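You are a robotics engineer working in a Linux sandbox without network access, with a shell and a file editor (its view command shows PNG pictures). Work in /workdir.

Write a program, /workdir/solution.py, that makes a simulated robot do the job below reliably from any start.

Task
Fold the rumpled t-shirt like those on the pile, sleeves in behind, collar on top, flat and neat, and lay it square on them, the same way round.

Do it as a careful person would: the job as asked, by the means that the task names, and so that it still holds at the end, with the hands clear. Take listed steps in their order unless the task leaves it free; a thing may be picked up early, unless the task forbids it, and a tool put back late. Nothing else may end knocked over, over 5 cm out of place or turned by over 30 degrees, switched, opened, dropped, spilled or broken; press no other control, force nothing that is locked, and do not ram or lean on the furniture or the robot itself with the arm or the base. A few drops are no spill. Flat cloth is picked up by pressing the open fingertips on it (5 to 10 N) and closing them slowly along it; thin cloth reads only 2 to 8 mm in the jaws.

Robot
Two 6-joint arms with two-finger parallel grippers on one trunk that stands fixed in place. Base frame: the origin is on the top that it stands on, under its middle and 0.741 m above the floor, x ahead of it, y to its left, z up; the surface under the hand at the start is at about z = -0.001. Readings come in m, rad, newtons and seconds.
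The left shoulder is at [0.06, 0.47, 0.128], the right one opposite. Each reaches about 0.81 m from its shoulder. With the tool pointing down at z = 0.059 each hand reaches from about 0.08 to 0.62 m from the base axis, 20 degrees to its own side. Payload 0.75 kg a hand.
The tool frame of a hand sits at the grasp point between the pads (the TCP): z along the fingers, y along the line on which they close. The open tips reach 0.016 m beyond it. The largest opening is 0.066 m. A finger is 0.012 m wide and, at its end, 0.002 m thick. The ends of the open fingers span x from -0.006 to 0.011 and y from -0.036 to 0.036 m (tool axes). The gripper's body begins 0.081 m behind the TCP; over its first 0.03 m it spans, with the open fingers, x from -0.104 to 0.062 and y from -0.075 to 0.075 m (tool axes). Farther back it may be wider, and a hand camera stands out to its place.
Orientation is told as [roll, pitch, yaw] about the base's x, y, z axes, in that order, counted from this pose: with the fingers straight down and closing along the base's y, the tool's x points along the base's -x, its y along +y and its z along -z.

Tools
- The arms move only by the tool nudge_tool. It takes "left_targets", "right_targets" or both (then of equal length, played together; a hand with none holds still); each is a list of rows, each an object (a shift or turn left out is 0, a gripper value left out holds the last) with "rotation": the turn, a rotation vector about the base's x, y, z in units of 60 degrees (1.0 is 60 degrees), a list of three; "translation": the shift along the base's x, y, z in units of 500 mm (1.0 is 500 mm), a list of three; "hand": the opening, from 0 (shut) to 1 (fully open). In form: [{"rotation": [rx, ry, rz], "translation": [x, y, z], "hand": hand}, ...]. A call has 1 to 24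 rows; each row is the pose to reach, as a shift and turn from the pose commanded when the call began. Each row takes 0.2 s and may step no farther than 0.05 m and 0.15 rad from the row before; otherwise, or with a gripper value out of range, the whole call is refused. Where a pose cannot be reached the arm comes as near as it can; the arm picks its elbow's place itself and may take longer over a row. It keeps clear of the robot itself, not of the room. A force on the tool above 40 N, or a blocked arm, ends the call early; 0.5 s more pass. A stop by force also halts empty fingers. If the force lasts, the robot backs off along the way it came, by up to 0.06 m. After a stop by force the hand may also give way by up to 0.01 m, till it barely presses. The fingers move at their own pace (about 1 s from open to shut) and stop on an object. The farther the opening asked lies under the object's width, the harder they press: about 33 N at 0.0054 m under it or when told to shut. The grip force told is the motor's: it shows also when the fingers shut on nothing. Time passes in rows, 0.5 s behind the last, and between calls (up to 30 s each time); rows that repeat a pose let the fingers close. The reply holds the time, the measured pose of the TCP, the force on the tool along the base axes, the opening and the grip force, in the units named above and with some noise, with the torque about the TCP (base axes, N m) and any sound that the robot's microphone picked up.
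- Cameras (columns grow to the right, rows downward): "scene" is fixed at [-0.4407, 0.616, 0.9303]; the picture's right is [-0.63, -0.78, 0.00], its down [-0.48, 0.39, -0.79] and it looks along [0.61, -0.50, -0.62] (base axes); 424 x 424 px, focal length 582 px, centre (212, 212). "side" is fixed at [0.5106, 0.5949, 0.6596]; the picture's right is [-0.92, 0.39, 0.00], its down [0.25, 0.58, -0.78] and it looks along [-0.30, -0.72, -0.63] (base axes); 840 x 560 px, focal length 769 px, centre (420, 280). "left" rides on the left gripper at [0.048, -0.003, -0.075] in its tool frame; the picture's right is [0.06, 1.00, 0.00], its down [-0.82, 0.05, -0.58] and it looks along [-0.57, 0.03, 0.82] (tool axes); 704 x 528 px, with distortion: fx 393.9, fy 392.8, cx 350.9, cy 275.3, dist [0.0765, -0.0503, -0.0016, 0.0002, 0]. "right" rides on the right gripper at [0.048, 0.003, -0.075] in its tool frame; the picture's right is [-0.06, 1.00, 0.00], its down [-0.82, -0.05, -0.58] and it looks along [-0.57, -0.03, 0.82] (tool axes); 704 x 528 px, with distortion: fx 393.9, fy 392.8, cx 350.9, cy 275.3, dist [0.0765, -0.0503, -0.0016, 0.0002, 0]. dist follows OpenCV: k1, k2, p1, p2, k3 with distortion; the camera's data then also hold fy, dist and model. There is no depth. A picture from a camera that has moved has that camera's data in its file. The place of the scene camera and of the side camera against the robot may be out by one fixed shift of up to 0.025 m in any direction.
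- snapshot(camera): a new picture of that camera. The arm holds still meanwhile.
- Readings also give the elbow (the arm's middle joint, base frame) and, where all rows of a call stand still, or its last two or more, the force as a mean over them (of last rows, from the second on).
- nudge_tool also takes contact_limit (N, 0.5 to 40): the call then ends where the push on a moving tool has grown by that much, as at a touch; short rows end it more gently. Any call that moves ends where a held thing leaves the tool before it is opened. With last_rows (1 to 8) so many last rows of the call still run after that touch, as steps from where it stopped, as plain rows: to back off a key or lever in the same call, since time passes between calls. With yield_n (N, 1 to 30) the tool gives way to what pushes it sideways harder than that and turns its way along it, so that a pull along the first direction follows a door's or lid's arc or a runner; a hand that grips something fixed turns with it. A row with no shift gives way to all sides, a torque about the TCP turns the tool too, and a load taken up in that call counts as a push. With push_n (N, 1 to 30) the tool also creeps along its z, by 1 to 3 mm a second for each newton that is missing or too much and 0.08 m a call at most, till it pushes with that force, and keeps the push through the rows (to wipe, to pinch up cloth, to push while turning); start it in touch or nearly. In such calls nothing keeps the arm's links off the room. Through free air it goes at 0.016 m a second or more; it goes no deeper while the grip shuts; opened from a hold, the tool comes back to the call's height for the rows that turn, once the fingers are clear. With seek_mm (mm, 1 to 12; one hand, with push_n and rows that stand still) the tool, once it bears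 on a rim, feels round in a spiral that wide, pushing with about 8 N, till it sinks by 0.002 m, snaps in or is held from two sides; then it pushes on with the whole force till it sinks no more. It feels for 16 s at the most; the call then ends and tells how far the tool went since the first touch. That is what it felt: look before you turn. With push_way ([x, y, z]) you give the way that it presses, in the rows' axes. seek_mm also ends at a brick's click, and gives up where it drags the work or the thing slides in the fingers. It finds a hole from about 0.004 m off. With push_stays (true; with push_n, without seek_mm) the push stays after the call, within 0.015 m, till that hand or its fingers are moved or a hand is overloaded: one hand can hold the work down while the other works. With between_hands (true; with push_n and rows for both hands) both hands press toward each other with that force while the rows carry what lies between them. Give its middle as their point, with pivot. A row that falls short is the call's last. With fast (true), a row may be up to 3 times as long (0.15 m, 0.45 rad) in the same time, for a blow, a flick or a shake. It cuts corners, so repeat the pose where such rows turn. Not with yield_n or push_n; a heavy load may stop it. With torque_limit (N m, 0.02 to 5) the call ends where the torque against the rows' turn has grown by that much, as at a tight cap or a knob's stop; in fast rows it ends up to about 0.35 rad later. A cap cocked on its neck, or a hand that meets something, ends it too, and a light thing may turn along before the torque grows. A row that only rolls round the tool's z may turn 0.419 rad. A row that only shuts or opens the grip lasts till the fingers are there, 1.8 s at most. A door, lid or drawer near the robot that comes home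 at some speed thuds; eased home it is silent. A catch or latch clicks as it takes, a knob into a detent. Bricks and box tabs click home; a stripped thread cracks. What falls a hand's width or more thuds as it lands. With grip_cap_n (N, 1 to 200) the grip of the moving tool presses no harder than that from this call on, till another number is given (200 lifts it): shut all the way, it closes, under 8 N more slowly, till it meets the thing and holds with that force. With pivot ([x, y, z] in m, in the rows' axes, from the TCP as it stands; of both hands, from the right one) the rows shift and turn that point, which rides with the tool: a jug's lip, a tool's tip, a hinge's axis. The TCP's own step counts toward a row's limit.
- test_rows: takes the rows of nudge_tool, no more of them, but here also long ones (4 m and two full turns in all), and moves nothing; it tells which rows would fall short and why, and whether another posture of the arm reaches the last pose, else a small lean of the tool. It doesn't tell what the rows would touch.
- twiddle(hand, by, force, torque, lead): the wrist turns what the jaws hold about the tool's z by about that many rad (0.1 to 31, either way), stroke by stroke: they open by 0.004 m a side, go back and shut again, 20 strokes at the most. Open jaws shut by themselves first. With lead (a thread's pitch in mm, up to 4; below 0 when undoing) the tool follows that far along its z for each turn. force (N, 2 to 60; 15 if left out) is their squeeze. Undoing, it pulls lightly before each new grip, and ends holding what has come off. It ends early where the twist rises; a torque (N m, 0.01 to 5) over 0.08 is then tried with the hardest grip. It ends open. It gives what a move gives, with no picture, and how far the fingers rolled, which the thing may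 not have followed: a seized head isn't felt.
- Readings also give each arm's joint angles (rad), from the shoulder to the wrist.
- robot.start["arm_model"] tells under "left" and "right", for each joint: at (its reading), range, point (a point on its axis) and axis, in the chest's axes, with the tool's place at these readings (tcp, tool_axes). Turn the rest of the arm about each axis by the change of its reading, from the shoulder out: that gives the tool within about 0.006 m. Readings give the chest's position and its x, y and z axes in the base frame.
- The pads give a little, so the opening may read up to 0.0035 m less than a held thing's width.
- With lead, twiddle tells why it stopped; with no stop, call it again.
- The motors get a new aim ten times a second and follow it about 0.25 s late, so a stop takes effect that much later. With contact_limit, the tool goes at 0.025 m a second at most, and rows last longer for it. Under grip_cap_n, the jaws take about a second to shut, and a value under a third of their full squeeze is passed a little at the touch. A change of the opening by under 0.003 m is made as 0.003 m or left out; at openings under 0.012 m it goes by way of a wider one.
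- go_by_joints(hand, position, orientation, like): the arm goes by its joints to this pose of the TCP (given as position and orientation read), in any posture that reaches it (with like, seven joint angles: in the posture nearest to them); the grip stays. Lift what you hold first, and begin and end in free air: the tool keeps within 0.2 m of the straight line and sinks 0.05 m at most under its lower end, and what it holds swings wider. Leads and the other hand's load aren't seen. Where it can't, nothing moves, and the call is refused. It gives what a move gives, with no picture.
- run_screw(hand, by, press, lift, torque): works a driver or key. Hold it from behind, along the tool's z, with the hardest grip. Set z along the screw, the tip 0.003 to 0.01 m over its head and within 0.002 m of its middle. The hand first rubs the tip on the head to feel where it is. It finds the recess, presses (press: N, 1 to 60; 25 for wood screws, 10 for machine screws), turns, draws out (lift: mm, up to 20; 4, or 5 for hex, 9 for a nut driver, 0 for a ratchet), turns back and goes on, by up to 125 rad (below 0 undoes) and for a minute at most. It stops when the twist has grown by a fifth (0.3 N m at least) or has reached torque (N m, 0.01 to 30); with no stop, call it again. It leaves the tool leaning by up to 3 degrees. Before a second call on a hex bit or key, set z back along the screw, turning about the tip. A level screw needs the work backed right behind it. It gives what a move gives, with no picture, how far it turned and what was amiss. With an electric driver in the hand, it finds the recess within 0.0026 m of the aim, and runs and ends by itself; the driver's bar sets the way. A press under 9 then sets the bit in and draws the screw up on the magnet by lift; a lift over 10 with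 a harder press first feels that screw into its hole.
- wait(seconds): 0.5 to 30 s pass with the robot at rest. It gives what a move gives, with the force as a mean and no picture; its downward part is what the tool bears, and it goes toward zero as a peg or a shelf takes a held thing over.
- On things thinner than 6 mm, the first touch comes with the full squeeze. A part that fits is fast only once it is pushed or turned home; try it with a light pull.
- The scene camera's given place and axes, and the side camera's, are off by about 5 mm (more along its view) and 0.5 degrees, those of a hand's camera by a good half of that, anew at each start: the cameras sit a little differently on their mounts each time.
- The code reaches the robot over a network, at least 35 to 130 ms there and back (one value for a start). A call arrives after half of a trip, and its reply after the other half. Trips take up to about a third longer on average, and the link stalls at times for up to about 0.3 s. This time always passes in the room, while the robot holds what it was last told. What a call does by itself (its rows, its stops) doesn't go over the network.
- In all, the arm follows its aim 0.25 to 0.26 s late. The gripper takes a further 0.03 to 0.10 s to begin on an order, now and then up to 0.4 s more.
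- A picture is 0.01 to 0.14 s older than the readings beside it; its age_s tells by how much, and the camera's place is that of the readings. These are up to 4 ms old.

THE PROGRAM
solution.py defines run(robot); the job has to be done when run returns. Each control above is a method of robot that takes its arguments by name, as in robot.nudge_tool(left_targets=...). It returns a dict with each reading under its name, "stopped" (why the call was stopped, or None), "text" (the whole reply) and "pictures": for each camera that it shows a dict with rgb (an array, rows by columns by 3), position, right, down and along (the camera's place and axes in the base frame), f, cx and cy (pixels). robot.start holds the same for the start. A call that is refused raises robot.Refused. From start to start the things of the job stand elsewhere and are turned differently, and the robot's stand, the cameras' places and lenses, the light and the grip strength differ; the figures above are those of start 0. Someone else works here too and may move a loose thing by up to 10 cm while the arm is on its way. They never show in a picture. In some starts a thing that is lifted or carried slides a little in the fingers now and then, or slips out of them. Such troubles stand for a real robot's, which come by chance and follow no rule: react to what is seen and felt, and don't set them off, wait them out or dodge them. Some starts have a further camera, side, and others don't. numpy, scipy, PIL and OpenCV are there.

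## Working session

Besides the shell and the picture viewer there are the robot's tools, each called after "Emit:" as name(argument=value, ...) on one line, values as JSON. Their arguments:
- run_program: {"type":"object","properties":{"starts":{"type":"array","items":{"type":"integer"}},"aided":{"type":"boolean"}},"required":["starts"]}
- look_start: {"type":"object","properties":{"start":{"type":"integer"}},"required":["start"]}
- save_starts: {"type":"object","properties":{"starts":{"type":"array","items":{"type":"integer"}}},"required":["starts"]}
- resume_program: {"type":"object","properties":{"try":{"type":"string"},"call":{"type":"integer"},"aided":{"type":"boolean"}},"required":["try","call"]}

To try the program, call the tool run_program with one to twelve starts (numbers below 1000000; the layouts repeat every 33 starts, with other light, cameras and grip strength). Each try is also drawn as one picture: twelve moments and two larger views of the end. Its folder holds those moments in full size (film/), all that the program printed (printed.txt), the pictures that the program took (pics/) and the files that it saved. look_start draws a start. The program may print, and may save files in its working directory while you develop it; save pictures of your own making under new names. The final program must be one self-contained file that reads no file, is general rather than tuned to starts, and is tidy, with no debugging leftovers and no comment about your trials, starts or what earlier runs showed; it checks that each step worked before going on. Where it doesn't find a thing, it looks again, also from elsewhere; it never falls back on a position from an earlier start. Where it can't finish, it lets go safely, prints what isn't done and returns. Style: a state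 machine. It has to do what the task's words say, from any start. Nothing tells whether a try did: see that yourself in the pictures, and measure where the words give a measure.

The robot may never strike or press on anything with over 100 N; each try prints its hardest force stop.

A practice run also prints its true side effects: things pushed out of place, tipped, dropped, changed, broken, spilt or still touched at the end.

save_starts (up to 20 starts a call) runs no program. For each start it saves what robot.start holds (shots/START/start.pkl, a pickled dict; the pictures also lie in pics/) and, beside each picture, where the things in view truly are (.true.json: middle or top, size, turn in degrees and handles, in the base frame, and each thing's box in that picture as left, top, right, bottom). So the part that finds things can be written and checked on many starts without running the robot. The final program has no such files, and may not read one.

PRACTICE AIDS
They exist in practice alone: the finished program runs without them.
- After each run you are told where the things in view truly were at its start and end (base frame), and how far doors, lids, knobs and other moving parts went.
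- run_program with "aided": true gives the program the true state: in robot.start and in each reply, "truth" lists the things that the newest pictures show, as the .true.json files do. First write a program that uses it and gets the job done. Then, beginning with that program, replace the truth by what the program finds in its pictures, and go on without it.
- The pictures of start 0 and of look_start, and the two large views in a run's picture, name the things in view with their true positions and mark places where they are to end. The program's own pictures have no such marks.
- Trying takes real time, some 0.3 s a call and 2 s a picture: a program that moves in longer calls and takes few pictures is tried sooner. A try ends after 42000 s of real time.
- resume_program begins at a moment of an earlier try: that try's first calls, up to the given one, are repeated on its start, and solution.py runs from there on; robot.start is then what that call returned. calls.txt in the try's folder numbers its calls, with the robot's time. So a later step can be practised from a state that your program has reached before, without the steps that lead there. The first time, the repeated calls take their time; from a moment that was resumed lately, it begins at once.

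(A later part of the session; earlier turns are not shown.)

```bash
cd /workdir && cat src/dev.py src/a_base.py src/b_vision.py
```

```text
import os
os.environ['OPENBLAS_NUM_THREADS'] = '1'
import pickle, time, numpy as np
np.set_printoptions(precision=3, suppress=True, linewidth=200)
class DEV:
    t0 = time.time(); n = 0; truth = None; k = 0; quiet = False
    @staticmethod
    def log(*a):
        if DEV.quiet: return
        if os.environ.get('OFFLINE'): return print(*a)
        with open('log.txt', 'a') as f: print(f'[{time.time()-DEV.t0:.0f} c{DEV.n}]', *a, file=f)
    @staticmethod
    def call(rig, batch, options):
        r = rig.reply
        extra = [l for l in r['text'].split('\n') if not l.startswith(('left', 'right', 'chest', 'time_s'))]
        with open('moves.txt', 'a') as f:
            print(f'[{time.time()-DEV.t0:.0f} c{DEV.n}] t', r['time_s'], len(next(iter(batch.values()))), options, *[f"| {a.name[0]} {a.commanded[0]} err {np.round(1e3*(np.array(r[a.name+'_position'])-a.commanded[0]))} F {r[a.name+'_wrist_force']} op {a.hand:.2f} {r[a.name+'_opening']} {r[a.name+'_finger_force']}" for a in batch], *extra, file=f)
    @staticmethod
    def save(name, obj):
        if os.environ.get('OFFLINE'): return
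        with open(name + '.pkl', 'wb') as f: pickle.dump(obj, f)
    @staticmethod
    def views(views):
        import cv2
        return [({k: (cv2.imencode('.png', v)[1] if k == 'rgb' else v) for k, v in w.picture.items()}, w.arm.name, w.joints, w.arm.offsets, w.arm.mount) for w in views]
    @staticmethod
    def shots(rig, arms):
        for a in arms: rig.robot.snapshot(camera=a if isinstance(a, str) else a.name)
    @staticmethod
    def hover(now, before, changed):
        import cv2
        t = (now.seen * (2.0 * now.red - 1))[10:-10, 10:-10].astype('f4'); s = cv2.matchTemplate((2.0 * before - 1).astype('f4'), t, cv2.TM_CCORR)
        s -= 6 * np.hypot(*(np.indices(s.shape) - 10)); DEV.log('hover shift mm', 2 * (np.array(np.unravel_index(s.argmax(), s.shape)) - 10), 'changed cm2', changed.sum() * 0.04)
    @staticmethod
    def mark(rig, tag, views=None, **more):
        DEV.k += 1
        st = dict(n=DEV.n, tag=tag, room=rig.room.__dict__ | {'pile': rig.room.pile and rig.room.pile.__dict__}, arms=[a.__dict__ for a in rig.arms], reply={k: v for k, v in rig.reply.items() if k != 'pictures'}, truth=DEV.truth, views=views and DEV.views(views), **more)
        DEV.save(f'st{DEV.k:02d}', st); DEV.log('MARK', DEV.k, tag, 't', rig.reply['time_s'])
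    @staticmethod
    def restore(rig, st):
        rig.room.__dict__.update(st['room']); p = Packet.__new__(Packet); p.__dict__.update(st['room']['pile']); rig.room.pile = p
        for a, d in zip(rig.arms, st['arms']): a.__dict__.update(d)
        rig.reply = st['reply']; DEV.truth = st['truth']; DEV.n = st['n']
        import cv2
        return [View(dict(p, rgb=cv2.imdecode(p['rgb'], 1)), rig.arms[n == 'right'], q) for p, n, q, _, _ in st['views'] or []]
    @staticmethod
    def resume(rig):
        import glob
        if not rig.robot.start['time_s']: return None, None
        for f in sorted(glob.glob('/workdir/runs/*_start' + os.getcwd().split('_start')[-1].split('_')[0] + '/st*.pkl'))[::-1]:
            st = pickle.load(open(f, 'rb'))
            if abs(st['reply']['time_s'] - rig.robot.start['time_s']) < 0.15:
                DEV.k = int(f[-6:-4]); V = DEV.restore(rig, st); DEV.log('resumed', f); return V, st
        raise RuntimeError('no state at %s' % rig.robot.start['time_s'])
    stop_at = None; max_moves = 14
    @staticmethod
    def job(j): return dict(memory=dict(j.memory.__dict__), height=j.sight.height, **{k: getattr(j, k) for k in ('moves', 'hangs', 'misses')})
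    @staticmethod
    def adopt(j, V, st):
        d = dict(st['job']); j.memory.__dict__.update(d.pop('memory')); h = d.pop('height'); j.__dict__.update(d); j.rate_sites()
        if st['tag'] == 'end': return j.check_pile
        j.sight = Sight(V, j.room, h); return j.judge
    @staticmethod
    def first_state(j):
        V, st = DEV.resume(j)
        return st and DEV.adopt(j, V, st)
    @staticmethod
    def enough(j): return j.moves > DEV.max_moves
    @staticmethod
    def plan(plan, cost):
        DEV.log('plan', round(cost, 2), plan and [(r.arm.name, round(float(r.cost), 2), r.hold.track[0, :2], r.hold.track[-1, :2], len(r.joints)) for r in plan])
        if os.environ.get('OFFLINE') and plan: DEV.last = plan; raise StopAsyncIteration
        if plan: DEV.save(f'plan{DEV.k:02d}', [(r.arm.name, r.hold.inward, r.hold.track, r.joints) for r in plan])
    class Spy:
        def __init__(s, robot):
            s._r = robot; s.start = robot.start; s.Refused = robot.Refused; s._see(robot.start)
        def _see(s, r):
            for t in r.get('truth') or []:
                if t['name'] == 'red t-shirt': DEV.truth = t
        def __getattr__(s, k):
            def f(**kw):
                r = getattr(s._r, k)(**kw); DEV.n += 1; s._see(r); return r
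            return f
    @staticmethod
    def guard(f):
        def g(robot):
            try: f(DEV.Spy(robot))
            except Exception:
                import traceback; DEV.log('CRASH', traceback.format_exc()); print('CRASH')
        return g
from functools import lru_cache

import cv2
import numpy as np
from scipy import ndimage
from scipy.optimize import least_squares
from scipy.spatial.transform import Rotation

cv2.setNumThreads(1)

# ---------------------------------------------------------------- geometry

UP = np.array([0.0, 0.0, 1.0])


def rot_about(k, angle):
    matrix = np.zeros(np.shape(angle) + (3, 3))
    i, j = (k + 1) % 3, (k + 2) % 3
    matrix[..., k, k] = 1
    matrix[..., i, i] = matrix[..., j, j] = np.cos(angle)
    matrix[..., j, i] = np.sin(angle)
    matrix[..., i, j] = -matrix[..., j, i]
    return matrix


def rot_x(angle):
    return rot_about(0, angle)


def rot_y(angle):
    return rot_about(1, angle)


def rot_z(angle):
    return rot_about(2, angle)


def rot(vector):
    return Rotation.from_rotvec(vector).as_matrix()


def rotvec(matrix):
    return Rotation.from_matrix(matrix).as_rotvec()


def norm(v):
    return np.sqrt(np.einsum("...i,...i", v, v))


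def unit(v):
    v = np.asarray(v, float)
    return v / (norm(v)[..., None] + 1e-12)


def heading(v):
    return np.arctan2(v[..., 1], v[..., 0])


def way(angle):
    return np.stack([np.cos(angle), np.sin(angle)], -1)


def across(v):
    return np.stack([-v[..., 1], v[..., 0]], -1)


def wrap(angle):
    return (angle + np.pi) % (2 * np.pi) - np.pi


def at(xy, z):
    xy = np.asarray(xy, float)
    return np.stack(np.broadcast_arrays(xy[..., 0], xy[..., 1], z), -1)


def tool_axes(yaw, lean=0.0):
    """Fingers down, closing across `yaw`, their tips swung towards `yaw` by `lean`."""
    return rot_z(yaw) @ rot_y(np.pi - lean)


class Frame:
    """A place and a direction on the table, or arrays of them."""

    def __init__(self, origin, up):
        self.origin, self.up = np.asarray(origin, float), np.asarray(up, float)

    def __call__(self, u, v):
        return self.origin + np.asarray(u)[..., None] * across(self.up) + np.asarray(v)[..., None] * self.up

    def __getitem__(self, k):
        return Frame(self.origin[k], self.up[k])

    def local(self, xy):
        return (xy - self.origin) @ np.array([across(self.up), self.up]).T


# ---------------------------------------------------------------- the arms

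UPPER_ARM, FOREARM, HAND, UPPER_ARM_BEND = 0.3059, 0.3, 0.1998, 0.1958
JOINT_LOW = np.array([-2.96, -1.73, 0.12, -2.0, 0.12, -2.9])
JOINT_HIGH = np.array([2.96, 1.16, 3.0, 2.0, 2.1, 2.9])
TIP = 0.016
FULL_REACH = 0.603
PUSH_DEPTH = 0.004
FULL_OPENING = 0.066
CAMERA_PLACE = np.array([0.048, 0.0, -0.075])
CAMERA_TILT = 0.61
ROW_STEP, ROW_TURN, MAX_ROWS = 0.048, 0.145, 24
# Spheres (x, y, z, radius) in tool axes that wrap the hand.
HAND_SPHERES = np.array([
    [0, 0, -0.035, 0.022], [0, 0.048, -0.1, 0.036], [0, -0.048, -0.1, 0.036],
    [-0.082, 0, -0.108, 0.038], [0.045, 0, -0.085, 0.022], [0, 0, -0.15, 0.04],
    [0, 0, -0.2, 0.04]])
ARM_RADII = np.r_[HAND_SPHERES[:, 3], np.full(6, 0.036)]


def pose_of(reply, name):
    turn = Rotation.from_euler("xyz", reply[name + "_orientation"]).as_matrix()
    return np.array(reply[name + "_position"], float), turn @ tool_axes(0.0)


class Arm:
    """One arm. Joints and poses are the true ones: the readings plus the fitted offsets."""

    def __init__(self, name, side):
        self.name, self.side = name, side
        self.shoulder = np.array([0.06, 0.47 * side, 0.128])
        self.offsets = np.zeros(6)
        self.mount = np.zeros(6)
        self.joints = None
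        self.commanded = None
        self.anchored = False
        self.hand = 1.0

    def read_joints(self, reply):
        q, s = reply[self.name + "_joint angles"], -self.side
        return np.array([s * q[0], q[1], q[3], s * q[4], q[5], s * q[6]])

    def links(self, q):
        waist, upper, bend, twist, tilt, roll = np.moveaxis(q, -1, 0)
        elbow = self.shoulder + UPPER_ARM * (rot_z(waist) @ rot_y(upper + UPPER_ARM_BEND))[..., 2]
        forearm = rot_z(waist) @ rot_y(upper + bend)
        return elbow, elbow + FOREARM * forearm[..., 2], forearm @ rot_z(twist) @ rot_y(tilt) @ rot_z(roll)

    def forward(self, q):
        _, wrist, axes = self.links(q)
        return wrist + HAND * axes[..., 2], axes

    def solve(self, place, axes):
        """The joints for poses of the tool, and which of the poses are in reach."""
        wrist = place - HAND * axes[..., 2] - self.shoulder
        reach = np.clip(norm(wrist), 0.12, FULL_REACH)
        waist, slope = heading(wrist), np.arctan2(norm(wrist[..., :2]), wrist[..., 2])
        gap = UPPER_ARM ** 2 - FOREARM ** 2
        upper = slope - np.arccos((reach ** 2 + gap) / (2 * UPPER_ARM * reach)) - UPPER_ARM_BEND
        fore = slope + np.arccos((reach ** 2 - gap) / (2 * FOREARM * reach))
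        m = rot_y(-fore) @ rot_z(-waist) @ axes
        q = np.stack([waist, upper, fore - upper, np.arctan2(m[..., 1, 2], m[..., 0, 2]),
                      np.arccos(np.clip(m[..., 2, 2], -1, 1)), np.arctan2(m[..., 2, 1], -m[..., 2, 0])], -1)
        return q, (reach == norm(wrist)) & (q > JOINT_LOW).all(-1) & (q < JOINT_HIGH).all(-1)

    def inverse(self, place, axes):
        q, reached = self.solve(place, axes)
        return q if reached else None

    def spheres(self, q):
        elbow, wrist, axes = self.links(q)
        hand = wrist[..., None, :] + (HAND_SPHERES[:, :3] + HAND * UP) @ np.swapaxes(axes, -1, -2)
        forearm = elbow[..., None, :] + np.linspace(0, 0.85, 6)[:, None] * (wrist - elbow)[..., None, :]
        return np.concatenate([hand, forearm], -2)

    def bearing(self, xy):
        return heading(np.asarray(xy)[..., :2] - self.shoulder[:2])

    @property
    def pose(self):
        return self.forward(self.joints)


class Rig:
    """Both arms behind the robot's controls."""

    def __init__(self, robot):
        self.robot, self.reply = robot, robot.start
        self.left, self.right = Arm("left", 1), Arm("right", -1)
        self.arms = (self.left, self.right)
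        for arm in self.arms:
            self.adopt_reading(arm)

    def adopt_reading(self, arm):
        arm.commanded = pose_of(self.reply, arm.name)
        arm.joints = arm.read_joints(self.reply) + arm.offsets

    def anchor(self, arm):
        """Command the present pose absolutely, so that the base of the relative rows is known."""
        place, axes = arm.commanded
        angles = Rotation.from_matrix(axes @ tool_axes(0.0).T).as_euler("xyz")
        try:
            self.reply = self.robot.go_by_joints(hand=arm.name, position=place.tolist(), orientation=angles.tolist())
        except self.robot.Refused:
            return
        arm.anchored = True

    def measured(self, arm):
        return arm.forward(arm.read_joints(self.reply) + arm.offsets)

    def opening(self, arm):
        return self.reply[arm.name + "_opening"]

    def play(self, paths, fast=False, **options):
        """Run rows of (joints, opening) for each arm. Tells whether they ran to their end."""
        scale = 3.0 if fast else 1.0
        rows = {arm: [] for arm in paths}
        last = {arm: arm.commanded for arm in paths}
        for step in zip(*paths.values()):
            goals = {arm: arm.forward(q - arm.offsets) for arm, (q, _) in zip(paths, step)}
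            shifts = {arm: (p - last[arm][0], rotvec(r @ last[arm][1].T)) for arm, (p, r) in goals.items()}
            parts = 1 + int(max(max(norm(d) / 0.0495, norm(t) / 0.149) for d, t in shifts.values()) / scale)
            for arm, (_, hand) in zip(paths, step):
                (p, r), (d, t) = last[arm], shifts[arm]
                rows[arm] += [(p + f * d, rot(f * t) @ r, hand) for f in np.arange(1, parts + 1) / parts]
            last = goals
        if fast:
            options["fast"] = True
        for end in reversed(range(len(next(iter(rows.values()))), 0, -MAX_ROWS)):
            batch = {arm: rows[arm][max(end - MAX_ROWS, 0):end] for arm in rows}
            targets = {arm.name + "_targets": [
                {"translation": ((p - arm.commanded[0]) / 0.5).tolist(),
                 "rotation": (rotvec(r @ arm.commanded[1].T) / np.radians(60)).tolist(),
                 "hand": float(hand)} for p, r, hand in batch[arm]] for arm in batch}
            self.reply = self.robot.nudge_tool(**targets, **options)
            for arm in batch:
                arm.commanded, arm.hand = batch[arm][-1][:2], batch[arm][-1][2]
            DEV.call(self, batch, options)  #DEV
            if self.reply["stopped"]:
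                for arm in batch:
                    self.adopt_reading(arm)
                return False
        for arm in paths:
            arm.joints = paths[arm][-1][0]
            if "push_n" in options:
                self.follow_creep(arm)
        return True

    def follow_creep(self, arm):
        """A push leaves the commanded pose a little under the surface that it met."""
        place, axes = arm.commanded
        place = at(place, pose_of(self.reply, arm.name)[0][2] - PUSH_DEPTH)
        arm.commanded, arm.anchored = (place, axes), False
        arm.joints = arm.solve(place, axes)[0] + arm.offsets

    def snapshot(self, arm):
        picture = self.robot.snapshot(camera=arm.name)["pictures"][arm.name]
        return View(picture, arm, arm.read_joints(self.reply))


# ---------------------------------------------------------------- pictures

# Where the open fingers show in a hand camera, as shares of the picture's width and height.
FINGER_OUTLINES = (np.array([[0, 0.40], [0.325, 0.30], [0.35, 0.44], [0.195, 1], [0, 1]]),
                   np.array([[1, 0.33], [0.675, 0.275], [0.66, 0.44], [0.805, 1], [1, 1]]))
REDNESS = 0.38


class Grid:
    """A map of the table: rows run along -x, columns along -y."""

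    def __init__(self, low, high, step):
        self.high, self.step = np.asarray(high, float), step
        self.shape = tuple(np.round((self.high - low) / step).astype(int))

    def points(self):
        return self.place(np.stack(np.indices(self.shape), -1))

    def place(self, cell):
        return self.high - np.asarray(cell) * self.step

    def cell(self, place):
        return (self.high - np.asarray(place)) / self.step

    def sample(self, image, place):
        cell = np.moveaxis(self.cell(place), -1, 0)
        return ndimage.map_coordinates(image, cell, order=1, mode="nearest")

    def polygon(self, corners):
        image = np.zeros(self.shape, np.uint8)
        cv2.fillPoly(image, [np.round(self.cell(corners)[:, ::-1] * 16).astype(np.int32)], 1, shift=4)
        return image > 0


def disc(radius):
    size = 2 * int(round(radius)) + 1
    return cv2.getStructuringElement(cv2.MORPH_ELLIPSE, (size, size))


def grow(mask, radius):
    change = cv2.dilate if radius > 0 else cv2.erode
    return change(mask.astype(np.uint8), disc(abs(radius))) > 0


class View:
    """A picture of a hand camera, placed by the arm's calibration."""

    def __init__(self, picture, arm, joints):
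        self.picture, self.arm, self.joints = picture, arm, joints
        self.rgb = np.ascontiguousarray(picture["rgb"], np.uint8)
        place, axes = arm.forward(joints)
        self.local_place = axes.T @ (np.asarray(picture["position"]) - place)
        self.local_axes = axes.T @ np.stack([picture[k] for k in ("right", "down", "along")], 1)
        self.free = np.full(self.rgb.shape[:2], 255, np.uint8)
        size = self.rgb.shape[1::-1]
        cv2.fillPoly(self.free, [(outline * size).astype(np.int32) for outline in FINGER_OUTLINES], 0)

    def pose(self, errors=None):
        errors = np.r_[self.arm.offsets, self.arm.mount] if errors is None else errors
        place, axes = self.arm.forward(self.joints + errors[:6])
        return place + axes @ (self.local_place + errors[9:]), axes @ rot(errors[6:9]) @ self.local_axes

    def project(self, points):
        place, axes = self.pose()
        local = ((points - place) @ axes).astype(np.float32)
        depth = np.maximum(local[..., 2], 1e-3)
        x, y = local[..., 0] / depth, local[..., 1] / depth
        c = self.picture
        k1, k2, p1, p2, k3 = (float(k) for k in c.get("dist", np.zeros(5)))
        r = np.minimum(x * x + y * y, 1.6)
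        bend = 1 + r * (k1 + r * (k2 + r * k3))
        u = c["cx"] + c["f"] * (x * bend + 2 * p1 * x * y + p2 * (r + 2 * x * x))
        v = c["cy"] + c.get("fy", c["f"]) * (y * bend + p1 * (r + 2 * y * y) + 2 * p2 * x * y)
        return np.where(r < 1.6, u, -9).astype(np.float32), v.astype(np.float32)

    def from_above(self, grid, height):
        """The picture cast on a level plane, and where it is free of the fingers."""
        u, v = self.project(np.dstack([grid.points(), np.full(grid.shape, height)]))
        return cv2.remap(self.rgb, u, v, cv2.INTER_LINEAR), cv2.remap(self.free, u, v, cv2.INTER_LINEAR) == 255

    def table_colour(self):
        rgb, free = self.from_above(Grid((-0.1, -0.6), (0.5, 0.6), 0.008), 0.0)
        pixels = rgb[free & (redness(rgb) < REDNESS)].astype(np.float32)
        if len(pixels) < 20:
            return np.full(3, 160, np.float32)
        return np.median(pixels[pixels[:, 1] >= np.percentile(pixels[:, 1], 60)], 0)


def redness(rgb):
    rgb = cv2.GaussianBlur(rgb.astype(np.float32), (0, 0), 0.8)
    r, g, b = np.moveaxis(np.log(rgb + 3), -1, 0)
    return r - g - 0.5 * np.maximum(g - b, 0)


def find_features(view):
    grid, height = Grid((-0.12, -0.45), (0.5, 0.45), 0.001), 0.03
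    rgb, free = view.from_above(grid, height)
    mask = grow(free, -7) & grow(redness(rgb) > REDNESS, 12)
    green = np.log(cv2.GaussianBlur(rgb[..., 1].astype(np.float32), (0, 0), 1.0) + 10)
    grey = np.clip((green - 2.5) * 80, 0, 255).astype(np.uint8)
    keys, codes = cv2.SIFT_create(400, contrastThreshold=0.015).detectAndCompute(grey, mask.astype(np.uint8))
    if len(keys) < 8:
        return None
    places = grid.place([k.pt[::-1] for k in keys])
    eye, axes = view.pose()
    rays = (np.c_[places, np.full(len(keys), height)] - eye) @ axes
    return places, rays, codes, np.radians([k.angle for k in keys]), np.array([k.size for k in keys])


def match_views(views):
    """Rows of: two views' numbers, and the rays under which they see one spot of cloth."""
    features, found = [find_features(view) for view in views], []
    for i, a in enumerate(features):
        for j, b in enumerate(features[:i]):
            if a is None or b is None:
                continue
            pairs = [(m.distance, m.queryIdx, m.trainIdx) for m, rival in cv2.BFMatcher().knnMatch(a[2], b[2], k=2)
                     if m.distance < 0.75 * rival.distance]
            rows = [(i, j, *a[1][u], *b[1][v]) for _, u, v in sorted(pairs)
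                    if norm(a[0][u] - b[0][v]) < 0.1 and abs(wrap(a[3][u] - b[3][v])) < 0.44
                    and 0.75 < a[4][u] / b[4][v] < 1.33 and a[4][u] < 16]
            if len(rows) >= 5:
                found += rows[:25]
    return np.array(found).reshape(-1, 8)


def calibrate(arms, views, touches):
    """Fit joint offsets and camera mounts so that the views agree and all touches are level.

    Returns the table's height and the spots that were triangulated."""
    matches = match_views(views)
    first, second = matches[:, :2].astype(int).T
    spread = np.r_[np.tile(np.r_[np.radians([0.6, 0.5, 0.5, 1.6, 1.2, 2.8, 0.25, 0.25, 0.25]), [0.002] * 3], 2), 0.006]
    usual_table = -0.005

    def errors(x, arm):
        return x[:24].reshape(2, 12)[arms.index(arm)]

    def meet(x):
        eyes, axes = map(np.array, zip(*(view.pose(errors(x, view.arm)) for view in views)))
        a = np.einsum("nij,nj->ni", axes[first], matches[:, 2:5])
        b = np.einsum("nij,nj->ni", axes[second], matches[:, 5:8])
        a, b = a / a[:, 2:], b / b[:, 2:]
        foot = eyes[first] - a * eyes[first, 2:]
        gap, slant = foot - eyes[second] + b * eyes[second, 2:], a - b
        z = np.clip(-(gap * slant).sum(1) / ((slant ** 2).sum(1) + 1e-9), -0.02, 0.075)[:, None]
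        return (gap + slant * z)[:, :2], foot + a * z

    def misfit(x, scale):
        miss = meet(x)[0]
        miss = unit(miss) * np.sqrt(np.log1p((norm(miss) / scale) ** 2))[:, None]
        level = [(tip_height(*arm.forward(q + errors(x, arm)[:6])) - usual_table - x[24]) / 0.001 for arm, q in touches]
        return np.r_[0.7 * miss.ravel(), level, x / spread]

    x = np.zeros(25)
    for scale in (0.02, 0.004, 0.0015):
        x = least_squares(misfit, x, x_scale=spread, max_nfev=12, args=(scale,)).x
    for arm in arms:
        arm.joints = arm.joints - arm.offsets + errors(x, arm)[:6]
        arm.offsets, arm.mount = errors(x, arm)[:6], errors(x, arm)[6:]
    miss, spots = meet(x)
    DEV.log('cal', len(miss), np.percentile(norm(miss), [50, 80]) * 1e3, [np.degrees(a.offsets) for a in arms], usual_table + x[24])  #DEV
    return usual_table + x[24], spots[norm(miss) < 0.002]


def tip_height(place, axes):
    """Height of the lowest corner of the shut fingertips."""
    return min((place + axes @ [x, 0, TIP])[2] for x in (-0.006, 0.011))


class Mosaic:
    """Several views joined into one map, in colours relative to the table's; a `pile` is left out."""

    def __init__(self, views, grid, height, pile=None):
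        self.grid = grid
        points = grid.points()
        colour = np.zeros(grid.shape + (3,), np.float32)
        weight = np.zeros(grid.shape, np.float32)
        red_votes, bare_votes = np.zeros(grid.shape, int), np.zeros(grid.shape, int)
        for view in views:
            rgb, free = view.from_above(grid, height)
            relative = rgb.astype(np.float32) / view.table_colour()
            red = redness(relative * 160) > REDNESS
            dark = ~red & (relative.max(2) < 0.42)
            free &= ~grow(grow(dark, -0.008 / grid.step), 0.014 / grid.step)
            eye = view.pose()[0]
            if pile is not None:
                raised = points + (eye[:2] - points) * (pile.top - height) / (eye[2] - height)
                free &= np.minimum(pile.outside(points), pile.outside(raised)) > 0.016
            red_votes += free & red
            bare_votes += free & ~grow(grow(red, 0.008 / grid.step), -0.008 / grid.step) & ~dark
            distance = np.hypot(2.0 * norm(points - eye[:2]), eye[2])
            border = cv2.distanceTransform(free.astype(np.uint8), cv2.DIST_L2, 3) * grid.step
            share = (np.minimum(border / 0.04, 1) ** 2 * (0.4 / distance) ** 8).astype(np.float32)
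            colour += relative * share[..., None]
            weight += share
        self.seen = weight > 0
        self.colour = colour / np.maximum(weight, 1e-30)[..., None]
        self.red = self.seen & (redness(self.colour * 160) > REDNESS)
        self.red_in_all = (red_votes > 0) & (bare_votes * 6 < red_votes)


def find_edges(mosaic):
    """The table's long edges as (normal, offset, whether a wall rises there)."""
    grid = mosaic.grid
    shade = np.log(cv2.GaussianBlur(mosaic.colour, (0, 0), 1.0) + 0.02)
    points = grid.points()
    plates = (points[..., 0] < PLATE_FRONT + 0.02) & (abs(points[..., 1]) > PLATE_INNER - 0.02)
    usable = grow(mosaic.seen & ~grow(mosaic.red, 0.02 / grid.step) & ~plates, -4)
    layers = (shade[..., 1], 3 * (shade[..., 0] - shade[..., 1]), 2 * (shade[..., 1] - shade[..., 2]))
    offsets, run = np.arange(0.02, 0.76, 0.003), np.arange(-0.55, 0.55, 0.01)

    def contrast(normal):
        spots = offsets[:, None, None] * normal + run[:, None] * across(normal)
        valid = grid.sample(usable.astype(np.float32), spots) > 0.99
        steps = np.array([grid.sample(layer, spots + 0.006 * normal) - grid.sample(layer, spots - 0.006 * normal)
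                          for layer in layers])
        return abs((np.clip(steps, -0.15, 0.15) * valid).sum(2)).sum(0) / (valid.sum(1) + 15)

    angles = np.radians(np.arange(-32, 32, 0.7))
    ahead = np.array([contrast(way(a)) * (offsets > 0.2) for a in angles])
    behind = np.array([contrast(-way(a)) * (offsets < 0.45) for a in angles])
    best = np.argmax(ahead.max(1) + behind.max(1))
    edges = []
    for normal, scores in ((way(angles[best]), ahead[best]), (-way(angles[best]), behind[best])):
        strong = np.flatnonzero((scores >= ndimage.maximum_filter1d(scores, 7)) & (scores > 0.7 * scores.max()))
        offset = offsets[strong[0]] if scores.max() > 0.06 else 0.25
        beyond = usable & (points @ normal > offset + 0.03) & (abs(points[..., 1]) < 0.5)
        floor = beyond.sum() > 200 and np.median(layers[1][beyond]) > 0.15
        edges.append((normal, offset, not floor))
    return edges


def blobs(mask):
    labels, count = ndimage.label(mask)
    sizes = np.bincount(labels.ravel(), minlength=count + 1)[1:]
    return [labels == k + 1 for k in np.argsort(-sizes)[:4]]


def outline_of(mask, grid):
    """The outer border of a mask, counter-clockwise."""
    contours, _ = cv2.findContours(mask.astype(np.uint8), cv2.RETR_EXTERNAL, cv2.CHAIN_APPROX_NONE)
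    line = grid.place(max(contours, key=cv2.contourArea)[:, 0, ::-1])
    return line if cv2.contourArea(line.astype(np.float32), True) > 0 else line[::-1]


class Packet:
    """A folded shirt seen from above: a rectangle whose `up` points to the collar."""

    def __init__(self, mask, printed, grid, top, roughly_up=None):
        self.top = top
        line = outline_of(mask, grid)
        _, sides, angle = cv2.minAreaRect(line.astype(np.float32))
        up = way(np.radians(angle + 90 * (sides[1] > sides[0])))
        if roughly_up is not None:
            up = max((up, -up, across(up), -across(up)), key=lambda axis: axis @ roughly_up)
        for _ in range(2):
            u, v = line @ across(up), line @ up
            middle = abs(v - (v.max() + v.min()) / 2) < 0.36 * np.ptp(v)
            flanks = [middle & (s * (u - u.mean()) > 0) for s in (-1, 1)]
            up = unit(up + np.mean([np.polyfit(v[k], u[k], 1)[0] for k in flanks]) * across(up))
        self.print_area = printed.sum() * grid.step ** 2
        if roughly_up is None and printed.any() and (grid.points()[printed].mean(0) - grid.points()[mask].mean(0)) @ up > 0:
            up = -up
        u, v = line @ across(up), line @ up
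        low, high = np.percentile(np.c_[u, v], [2, 98], axis=0)
        self.up, self.size = up, high - low + grid.step
        self.centre = (low + high) / 2 @ np.array([across(up), up])
        self.fill = mask.sum() * grid.step ** 2 / self.size.prod()

    def local(self, xy):
        return (xy - self.centre) @ np.array([across(self.up), self.up]).T

    def outside(self, xy):
        """Distance from the rectangle, below zero within it."""
        excess = abs(self.local(xy)) - self.size / 2
        return norm(np.maximum(excess, 0)) + np.minimum(excess.max(-1), 0)


def find_pile(views, top, before=None):
    """The most rectangular patch of cloth at this height, near the pile as seen `before`; or None."""
    grid = Grid((-0.25, -0.56), (0.64, 0.56), 0.002)
    red = Mosaic(views, grid, top - 0.008).red
    solid = np.any([ndimage.binary_fill_holes(grow(grow(blob, 10), -10)) for blob in blobs(red)] + [red], 0)
    found = []
    for core in blobs(grow(solid, -0.045 / grid.step)):
        mask = blobs(grow(grow(solid & grow(core, 0.066 / grid.step), -3), 3))[0]
        found.append(Packet(mask, grow(mask, -4) & ~red, grid, top))
    DEV.log('pile', [(p.centre, p.size, round(p.fill, 2), round(p.print_area * 1e4)) for p in found])  #DEV
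    found = [packet for packet in found if packet.fill > 0.8 and packet.size.min() > 0.12
             and (before is None or norm(packet.centre - before.centre) < 0.13)]
    return max(found, key=lambda packet: packet.fill, default=None)
```

```bash
cd /workdir && cat src/c_motion.py src/d_hands.py src/e_look.py
```

```text
# ---------------------------------------------------------------- the room

POST_FOOT, POST_FOOT_HEIGHT, POST_POLE = 0.05, 0.12, 0.018
PLATE_FRONT, PLATE_INNER, PLATE_HEIGHT, TURRET = 0.168, 0.36, 0.008, 0.07
PILE_HEIGHT = 0.04


class Trouble(Exception):
    """A step cannot be done from here."""


class Room:
    """What the hands have to keep clear of, as far as it is known."""

    def __init__(self):
        self.table = -0.005
        self.edges = []
        self.walls = []
        self.pile = None

    def on_table(self, xy):
        return np.min([offset - xy @ normal for normal, offset in self.edges], 0)

    def off_plates(self, xy):
        excess = np.stack([abs(xy[..., 0]) - PLATE_FRONT, PLATE_INNER - abs(xy[..., 1])], -1)
        return norm(np.maximum(excess, 0)) + np.minimum(excess.max(-1), 0)

    def off_turrets(self, xy):
        return np.hypot(xy[..., 0] - 0.06, abs(xy[..., 1]) - 0.47) - TURRET

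    def free(self, xy):
        """How far places on the table are from its edges and from all that stands on it."""
        gaps = [self.on_table(xy), self.off_plates(xy), norm(xy) - POST_FOOT]
        return np.min(gaps + ([self.pile.outside(xy)] if self.pile else []), 0)

    def clearance(self, arm, q):
        return self.gap_to(arm.spheres(q))

    def gap_to(self, centres):
        xy, z = centres[..., :2], centres[..., 2]
        blocks = [(norm(xy) - POST_FOOT, POST_FOOT_HEIGHT), (self.off_turrets(xy), 0.16)]
        sunk = np.where(np.arange(len(ARM_RADII)) == 0, 0.02, 0.0)
        if self.pile is not None:
            blocks.append((self.pile.outside(xy), self.pile.top - sunk))
        gaps = [np.hypot(np.maximum(beside, 0), np.maximum(z - top, 0)) for beside, top in blocks]
        # The arms pass the post only on its front side.
        gaps += [np.hypot(np.maximum(xy[..., 0], 0), xy[..., 1]) - POST_POLE, z - self.table + 0.01 + sunk]
        gaps += [offset - xy @ normal - 0.01 for normal, offset in self.walls]
        return (np.min(gaps, 0) - ARM_RADII).min(-1)


def gap_between(a, b):
    """The least gap between two arms' spheres."""
    squares = (a * a).sum(-1)[..., None] + (b * b).sum(-1)[..., None, :] - 2 * a @ np.swapaxes(b, -1, -2)
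    return (np.sqrt(abs(squares)) - ARM_RADII[:, None] - ARM_RADII).min((-1, -2))


def eye_joints(arm, eye, target, top):
    """Joints that put the hand camera at `eye`, facing `target`, the picture's top towards `top`."""
    along = unit(np.asarray(target) - eye)
    right = unit(np.cross(along, at(way(top), 0)))
    axes = np.stack([np.cross(right, along), right, along], 1) @ rot_y(CAMERA_TILT)
    return arm.inverse(eye - axes @ CAMERA_PLACE, axes)


class Mover(Rig):
    """Moves of the empty hands."""

    def __init__(self, robot):
        super().__init__(robot)
        self.room = Room()

    def other(self, arm):
        return self.left if arm is self.right else self.right

    def rest_joints(self, arm):
        place = np.array([0.27, 0.38 * arm.side, 0.24])
        return arm.inverse(place, tool_axes(arm.bearing(place)))

    def sweep(self, start, goal):
        """Postures on the straight way through joint space."""
        shares = np.linspace(0, 1, 9)
        count = 1
        for arm in goal:
            poses = [arm.forward(start[arm] + f * (goal[arm] - start[arm])) for f in shares]
            for (p, r), (p2, r2) in zip(poses, poses[1:]):
                count = max(count, 8 * norm(p2 - p) / ROW_STEP, 8 * norm(rotvec(r2 @ r.T)) / ROW_TURN)
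        count = int(np.ceil(count))
        return [{arm: start[arm] + k / count * (goal[arm] - start[arm]) for arm in goal} for k in range(1, count + 1)]

    def margin(self, posture):
        """The least gap of the moving arms to the room and to each other."""
        left, right = (posture.get(arm, arm.joints) for arm in self.arms)
        return min(gap_between(self.left.spheres(left), self.right.spheres(right)),
                   *(self.room.clearance(arm, q) for arm, q in posture.items()))

    def travel(self, goal, hand=1.0):
        """Go to these joints through free air, by way of the rest posture if need be."""
        start = {arm: arm.joints for arm in goal}
        floor = {arm: min(arm.pose[0][2], arm.forward(goal[arm])[0][2], 0.12) - 0.02 for arm in goal}

        def safety(path):
            return min(min(self.margin(step), *(arm.forward(q)[0][2] - floor[arm] for arm, q in step.items()))
                       for step in path)

        needed = min(safety([start, goal]), 0.01) - 0.003
        path = self.sweep(start, goal)
        for share in (0.3, 0.6, 1.0):
            if safety(path) >= needed:
                break
            middle = {arm: (1 - share) * (start[arm] + goal[arm]) / 2 + share * self.rest_joints(arm) for arm in goal}
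            for arm in goal:
                middle[arm][5] = (start[arm][5] + goal[arm][5]) / 2
            path = max(path, self.sweep(start, middle) + self.sweep(middle, goal), key=safety)
        if not self.play({arm: [(step[arm], hand) for step in path] for arm in goal}):
            raise Trouble("an arm was stopped on its way")

    def rest(self, arms):
        goal = {arm: self.rest_joints(arm) for arm in arms if norm(arm.joints - self.rest_joints(arm)) > 0.1}
        if goal:
            self.travel(goal)
        for arm in arms:
            if not arm.anchored:
                self.anchor(arm)

    def touch_table(self, arm, xy):
        """Set the shut fingertips lightly on the table. Returns the joints' readings there."""
        axes = tool_axes(arm.bearing(xy))
        above, near = (arm.inverse(at(xy, self.room.table + z), axes) for z in (0.14, TIP + 0.022))
        self.travel({arm: above}, hand=0.0)
        self.play({arm: [(near, 0.0)]})
        self.play({arm: [(near, 0.0)] * 16}, push_n=4)
        joints = arm.read_joints(self.reply)
        self.play({arm: [(above, 0.0)]})
        return joints

    def vantage(self, arm, xy, height, turn):
        """Joints for a view of `xy` from as nearly above as can be; `turn` is the picture's top
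        counted from the arm's own direction."""
        bearing = arm.bearing(xy)
        for back in np.arange(0, 0.4, 0.04):
            eye = at(xy - back * way(bearing), height)
            for top in turn + np.array([0, 0.3, -0.3]):
                q = eye_joints(arm, eye, at(xy, 0), bearing + top)
                if q is not None and q[4] > 0.3 and self.room.clearance(arm, q) > 0.025:
                    return q
        return None


# ---------------------------------------------------------------- pinching and carrying

HOVER = 0.075
NEARLY_TOUCHING = 0.008
PRESS = 5
THINNEST_GRIP = 0.0008
SAG = 0.022
# The hand may lean from the attitude asked for: a lattice of further splay and tilt.
LEANS = 0.2 * np.array([[i + j / 2, j * 0.866] for i in range(-12, 13) for j in range(-12, 13)])
LEANS = np.array(sorted(LEANS[norm(LEANS) < 1.9], key=norm))
NEXT_LEANS = norm(LEANS[:, None] - LEANS).argsort(1)[:, :7]
PINCH_LEANS = (LEANS[:, 1] == 0) & (norm(LEANS) < 0.85)


class Hold:
    """A pinch and the way that it is carried.

    `track` has rows of the fingertips' x, y and height over the table, of their turn about the vertical,
    of their tilt, which swings them towards the heading `inward`, and of their splay, which swings them to the
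    right of it. Its first row is the pinch. The fingers close along `inward` turned by `twist`.
    `stiffness` tells how much splay and tilt matter on the way, `cost` how much worse this hold is than others."""

    def __init__(self, inward, track, twist=0.0, cost=0.0, opening=0.03, stiffness=(0.02, 0.02)):
        self.inward, self.twist, self.cost, self.opening, self.stiffness = inward, twist, cost, opening, stiffness
        self.track = np.pad(np.asarray(track, float), ((0, 0), (0, 6 - len(track[0]))))


def twisted(inward, track, slack=1.0):
    """The choice of holds whose fingers close up to `slack` off the heading `inward`."""
    return [Hold(inward, track, twist, 0.5 * abs(twist)) for twist in slack * np.linspace(-1, 1, 5)]


def crowding(gap):
    return (np.maximum(0.025 - gap, 0) / 0.02) ** 2


def postures(arm, tips, axes, room):
    """For fingertips and tool axes: the joints, the arm's spheres, and the strain, infinite where impossible."""
    rise = 0.0085 * abs(axes[..., 2, 0]) + SAG * norm(tips[..., :2] - arm.shoulder[:2]) ** 2
    q, reached = arm.solve(tips - axes @ [0.0025, 0, TIP] + rise[..., None] * UP, axes)
    reached &= norm(tips[..., :2]) > POST_FOOT + 0.015
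    spheres, strain = np.zeros(reached.shape + (len(ARM_RADII), 3), np.float32), np.full(reached.shape, np.inf)
    spheres[reached] = arm.spheres(q[reached])
    gap = room.gap_to(spheres[reached])
    stretched = (np.maximum([0.78, 0.4] - q[reached][:, [2, 4]], 0) / 0.25) ** 2
    strain[reached] = np.where(gap > 0, crowding(gap) + stretched.sum(1), np.inf)
    return q, spheres, strain


class Reach:
    """One arm's way of doing a hold, with the hand rolled by a given angle."""

    def __init__(self, arm, hold, roll, room):
        self.arm, self.hold, self.room = arm, hold, room
        track = np.vstack([hold.track[:1], hold.track])
        track[:2, 2] += [HOVER, NEARLY_TOUCHING + hold.opening / 2 * abs(np.sin(track[0, 4]))]
        track[:, 2] += PLATE_HEIGHT * (room.off_plates(track[:, :2]) < 0.015)
        self.tips = track[:, :3] + room.table * UP
        self.angles, self.roll = track[:, 3:] + [hold.inward, 0, 0], roll
        self.leaning = np.array([(0, 0), (2, 2)] + [hold.stiffness] * (len(track) - 3) + [(0.7, 1)]) @ LEANS.T ** 2
        strain = self.lattice(slice(2), PINCH_LEANS)[2].max(0) + self.leaning[1, PINCH_LEANS]
        self.pinch_cost = hold.cost + strain.min()
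        self.choices = None

    def postures(self, tips, angles, leans):
        turn, tilt, splay = np.moveaxis(angles, -1, 0)
        axes = tool_axes(turn, tilt + leans[..., 1]) @ rot_z(-self.hold.twist) @ rot_x(splay + leans[..., 0])
        return postures(self.arm, tips, axes @ rot_z(self.roll), self.room)

    def lattice(self, rows, leans):
        return self.postures(self.tips[rows, None], self.angles[rows, None], LEANS[leans])

    def route(self, other=None):
        """Choose a lean for each row, clear of the other arm's spheres if given. Returns the cost."""
        self.choices = self.choices or self.lattice(slice(None), slice(None))
        q, spheres, strain = self.choices
        cost = 0.3 * strain + self.leaning
        if other is not None:
            rows, leans = np.nonzero(np.isfinite(cost))
            cost[rows, leans] += 0.3 * crowding(gap_between(spheres[rows, leans], other[rows]) - 0.005)
        total, steps = np.where(PINCH_LEANS, cost[0] + cost[1] + 0.7 * strain[1], np.inf), []
        for row in range(2, len(cost)):
            jump = abs(q[row, :, None] - q[row - 1, NEXT_LEANS]).max(-1)
            options = total[NEXT_LEANS] + np.where(jump < 1.0, 0.3 * jump ** 2, np.inf)
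            steps.append(NEXT_LEANS[np.arange(len(LEANS)), options.argmin(1)])
            total = options.min(1) + cost[row]
        self.cost = self.hold.cost + total.min()
        picks = [total.argmin()]
        for step in steps[::-1]:
            picks.insert(0, step[picks[0]])
        rough = LEANS[picks[:1] + picks]
        for width in (2.0, 1.0, 0.1):
            leans = ndimage.gaussian_filter1d(rough, width, axis=0, mode="nearest")
            leans[:2] = rough[:2]
            self.leans = leans  #DEV
            self.joints, self.spheres, smooth = self.postures(self.tips, self.angles, leans)
            if smooth.max() < strain[np.arange(1, len(cost)), picks].max() + 0.4:
                break
        return self.cost


def reaches(arm, holds, room):
    """An arm's ways of doing one of some holds, the best first."""
    ways = [Reach(arm, hold, roll, room) for hold in holds for roll in (np.pi / 2, -np.pi / 2)]
    return sorted((reach for reach in ways if reach.pinch_cost < np.inf), key=lambda reach: reach.pinch_cost)


def best_route(ways, other=None):
    best = None
    for reach in ways:
        if best is not None and reach.pinch_cost + 0.5 * (best.cost - best.pinch_cost) > best.cost + 0.01:
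            break
        if reach.route(other) < (np.inf if best is None else best.cost):
            best = reach
    return best


class Hands(Mover):
    """Pinches cloth and carries it along planned tracks."""

    def plan(self, choices):
        """Reaches for one arm or for both, given each one's choice of holds; None if there are none."""
        ways = [reaches(arm, holds, self.room) for arm, holds in choices.items()]
        if not all(ways):
            return None
        if len(ways) == 1:
            reach = best_route(ways[0])
            return reach and [reach]
        ways.sort(key=lambda found: -found[0].pinch_cost)
        last = best_route(ways[0])
        for turn in (1, 0, 1, 0):
            reach = last and best_route(ways[turn], last.spheres)
            if reach and gap_between(reach.spheres, last.spheres).min() > (0.012 if turn else 0.002):
                return [reach, last]
            last = reach
        return None

    def hover(self, plan):
        self.rest([arm for arm in self.arms if arm not in [reach.arm for reach in plan]])
        self.travel({r.arm: r.joints[0] for r in plan}, hand=plan[0].hold.opening / FULL_OPENING)

    def pinch(self, plan):
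        """Press the fingertips on the cloth and shut them. Tells whether every hand has cloth."""
        arms = [reach.arm for reach in plan]
        self.play({r.arm: [(r.joints[0] + f * (r.joints[1] - r.joints[0]), r.arm.hand) for f in (0.45, 0.75, 0.9, 1)]
                   for r in plan})
        self.play({r.arm: [(r.joints[1], r.arm.hand)] * 7 for r in plan}, push_n=PRESS, push_way=[0, 0, -1])
        DEV.shots(self, arms)  #DEV
        self.play({arm: [(arm.joints, 0.0)] for arm in arms})
        DEV.log('pinch', [self.opening(arm) for arm in arms])  #DEV
        return self.holding(arms)

    def holding(self, arms):
        return all(self.opening(arm) > THINNEST_GRIP for arm in arms)

    def carry(self, plan):
        """Follow the tracks. Tells whether the cloth is still held at their end."""
        arrived = self.play({r.arm: [(q, 0.0) for q in r.joints[2:]] for r in plan})
        return arrived and self.holding([r.arm for r in plan])

    def let_go(self, arms, opening=0.02):
        hand = opening / FULL_OPENING
        paths = {}
        for arm in arms:
            place, axes = arm.pose
            paths[arm] = [(arm.joints, hand)]
            for back, rise in ((0.02, 0.0), (0.04, 0.005), (0.05, 0.04)):
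                q = arm.inverse(place + rise * UP - back * axes[:, 2], axes)
                clear = q is not None and self.room.clearance(arm, q) > -0.005
                paths[arm].append((q if clear else paths[arm][-1][0], hand))
        self.play(paths)


def effort(plan):
    return np.inf if plan is None else sum(reach.cost for reach in plan)


def spaced(corners, step=0.04):
    """Rows along a polyline of tracks' states."""
    corners = np.asarray(corners, float)
    rows = [corners[0]]
    for a, b in zip(corners, corners[1:]):
        count = int(np.ceil(max(norm((b - a)[..., :3]).max() / step, norm((b - a)[..., 3:]).max() / 0.14, 0.1)))
        rows += [a + k / count * (b - a) for k in range(1, count + 1)]
    return np.array(rows)


# ---------------------------------------------------------------- looking

# Camera place, spot faced and heading of the picture's top, for the left arm; mirrored for the right.
OVERVIEW = (((0.25, 0.25, 0.50), (0.22, 0.20), -2.1), ((0.12, 0.20, 0.48), (0.00, 0.20), -2.27),
            ((0.33, 0.17, 0.48), (0.40, 0.15), -1.57), ((0.27, 0.25, 0.47), (0.40, 0.22), -0.17))
WORK_AREA = ((-0.45, -0.7), (0.8, 0.7))
EYE_HEIGHT = 0.44


class Eyes(Hands):
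    """Takes and joins the hand cameras' pictures."""

    def overview(self):
        views = []
        for eye, spot, top in OVERVIEW:
            self.travel({arm: eye_joints(arm, np.multiply(eye, [1, arm.side, 1]), at(spot, 0) * [1, arm.side, 1],
                                         top * arm.side) for arm in self.arms})
            views += [self.snapshot(arm) for arm in self.arms]
        self.rest(self.arms)
        return views

    def views_of(self, arm, wishes):
        """Pictures for rows of (spot, camera height, turn of the picture)."""
        self.rest([self.other(arm)])
        views = []
        for xy, height, turn in wishes:
            q = self.vantage(arm, xy, height, turn * arm.side)
            if q is not None:
                self.travel({arm: q})
                views.append(self.snapshot(arm))
        return views

    def views_over(self, spots, axis, height):
        """Pictures from above some spots, each by the nearer arm, with their free middle along the heading `axis`."""
        views = []
        for arm in self.arms:
            wishes = [(xy, height, wrap(2 * (axis - arm.bearing(xy)) + arm.side) / 2 * arm.side - 0.5)
                      for xy in spots if (xy[1] > 0) == (arm is self.left)]
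            if wishes:
                views += self.views_of(arm, wishes)
        return views

    def find_shirt(self):
        """The two ends of the cloth, from pictures of the whole table."""
        self.rest(self.arms)
        return Sight(self.overview(), self.room).ends()

    def look(self, ends, height):
        """The shirt as it lies about two spots, with more pictures where a part of it is hidden."""
        axis = heading(ends[1] - ends[0])
        spots = [end + s * 0.06 * across(way(axis)) for end, order in zip(ends, (1, -1)) for s in (order, -order)]
        views = self.views_over(spots, axis, EYE_HEIGHT)
        sight = Sight(views, self.room, height)
        for turn in (1.0, -1.0, 0.5):
            if norm(sight.centre - np.mean(ends, 0)) > 0.07:
                spots = ends = sight.ends()
            elif len(sight.unseen) > 25:
                spots = [sight.unseen[norm(sight.unseen - np.median(sight.unseen, 0)).argmin()]]
            else:
                break
            views += self.views_over(spots, axis + turn, EYE_HEIGHT)
            sight = Sight(views, self.room, height)
        self.rest(self.arms)
        return sight

    def still_lies(self, sight, reach):
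        """Whether the cloth under a hovering hand lies as it was seen."""
        spot = reach.hold.track[0, :2]
        grid = Grid(spot - 0.07, spot + 0.07, 0.002)
        now = Mosaic([self.snapshot(reach.arm)], grid, self.room.table + sight.height, self.room.pile)
        before = sight.grid.sample(sight.mosaic.red.astype(np.float32), grid.points()) > 0.5
        changed = grow(now.seen & (now.red != before), -5)
        DEV.hover(now, before, changed)  #DEV
        return changed.sum() * grid.step ** 2 < 4e-4

    def look_at_pile(self):
        pile = self.room.pile
        spots = [Frame(pile.centre, pile.up)(u, v) for u, v in ((0.05, 0.07), (-0.05, 0.07), (-0.05, -0.07), (0.05, -0.07))]
        views = self.views_over(spots, heading(pile.up), 0.4)
        self.rest(self.arms)
        return views

    def map_room(self, views):
        mosaic = Mosaic(views, Grid(*WORK_AREA, 0.004), self.room.table)
        edges = find_edges(mosaic)
        self.room.edges = [(normal, offset) for normal, offset, _ in edges]
        self.room.walls = [(normal, offset) for normal, offset, wall in edges if wall]
        points = mosaic.grid.points()
        return points[grow(mosaic.red, -2) & (self.room.on_table(points) > 0) & (abs(points[..., 1]) < 0.55)]

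    def survey(self):
        """Find the table and the pile, and calibrate the arms on what lies there."""
        self.rest(self.arms)
        views = self.overview()
        cloth = self.map_room(views)
        if len(cloth) < 500:
            raise Trouble("no shirts are to be seen")
        middles = cloth[[cloth[:, 1].argmax(), cloth[:, 1].argmin()]]
        for _ in range(10):
            nearest = norm(cloth[:, None] - middles).argmin(1)
            middles = np.array([cloth[nearest == k].mean(0) for k in (0, 1)])
        for arm, (own, far) in zip(self.arms, (middles, middles[::-1])):
            views += self.views_of(arm, [(own, 0.3, -2.0), (far, 0.4, -0.7), (far, 0.36, 1.0),
                                         (own, 0.4, 0.6), (own, 0.3, 2.0)])
        calibrate(self.arms, views, [])
        touches = []
        for arm in self.arms[::-1]:
            self.rest([self.other(arm)])
            spots = Grid((-0.2, -0.3), (0.4, 0.3), 0.02).points().reshape(-1, 2)
            spots = spots[(abs(norm(spots - arm.shoulder[:2]) - 0.4) < 0.16) & (self.room.free(spots) > 0.04)]
            bare = np.array([norm(cloth[::5] - spot).min() for spot in spots])
            for spot in spots[np.argsort(0.1 * norm(spots - [0.27, 0]) - np.minimum(bare, 0.07))]:
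                q = arm.inverse(at(spot, 0.02), tool_axes(arm.bearing(spot)))
                if q is not None and self.room.clearance(arm, q) > 0.03:
                    touches.append((arm, self.touch_table(arm, spot)))
                    break
        self.rest(self.arms)
        self.room.table = calibrate(self.arms, views, touches)[0]
        self.map_room(views)
        self.room.pile = find_pile(views, self.room.table + PILE_HEIGHT)
        return views
```

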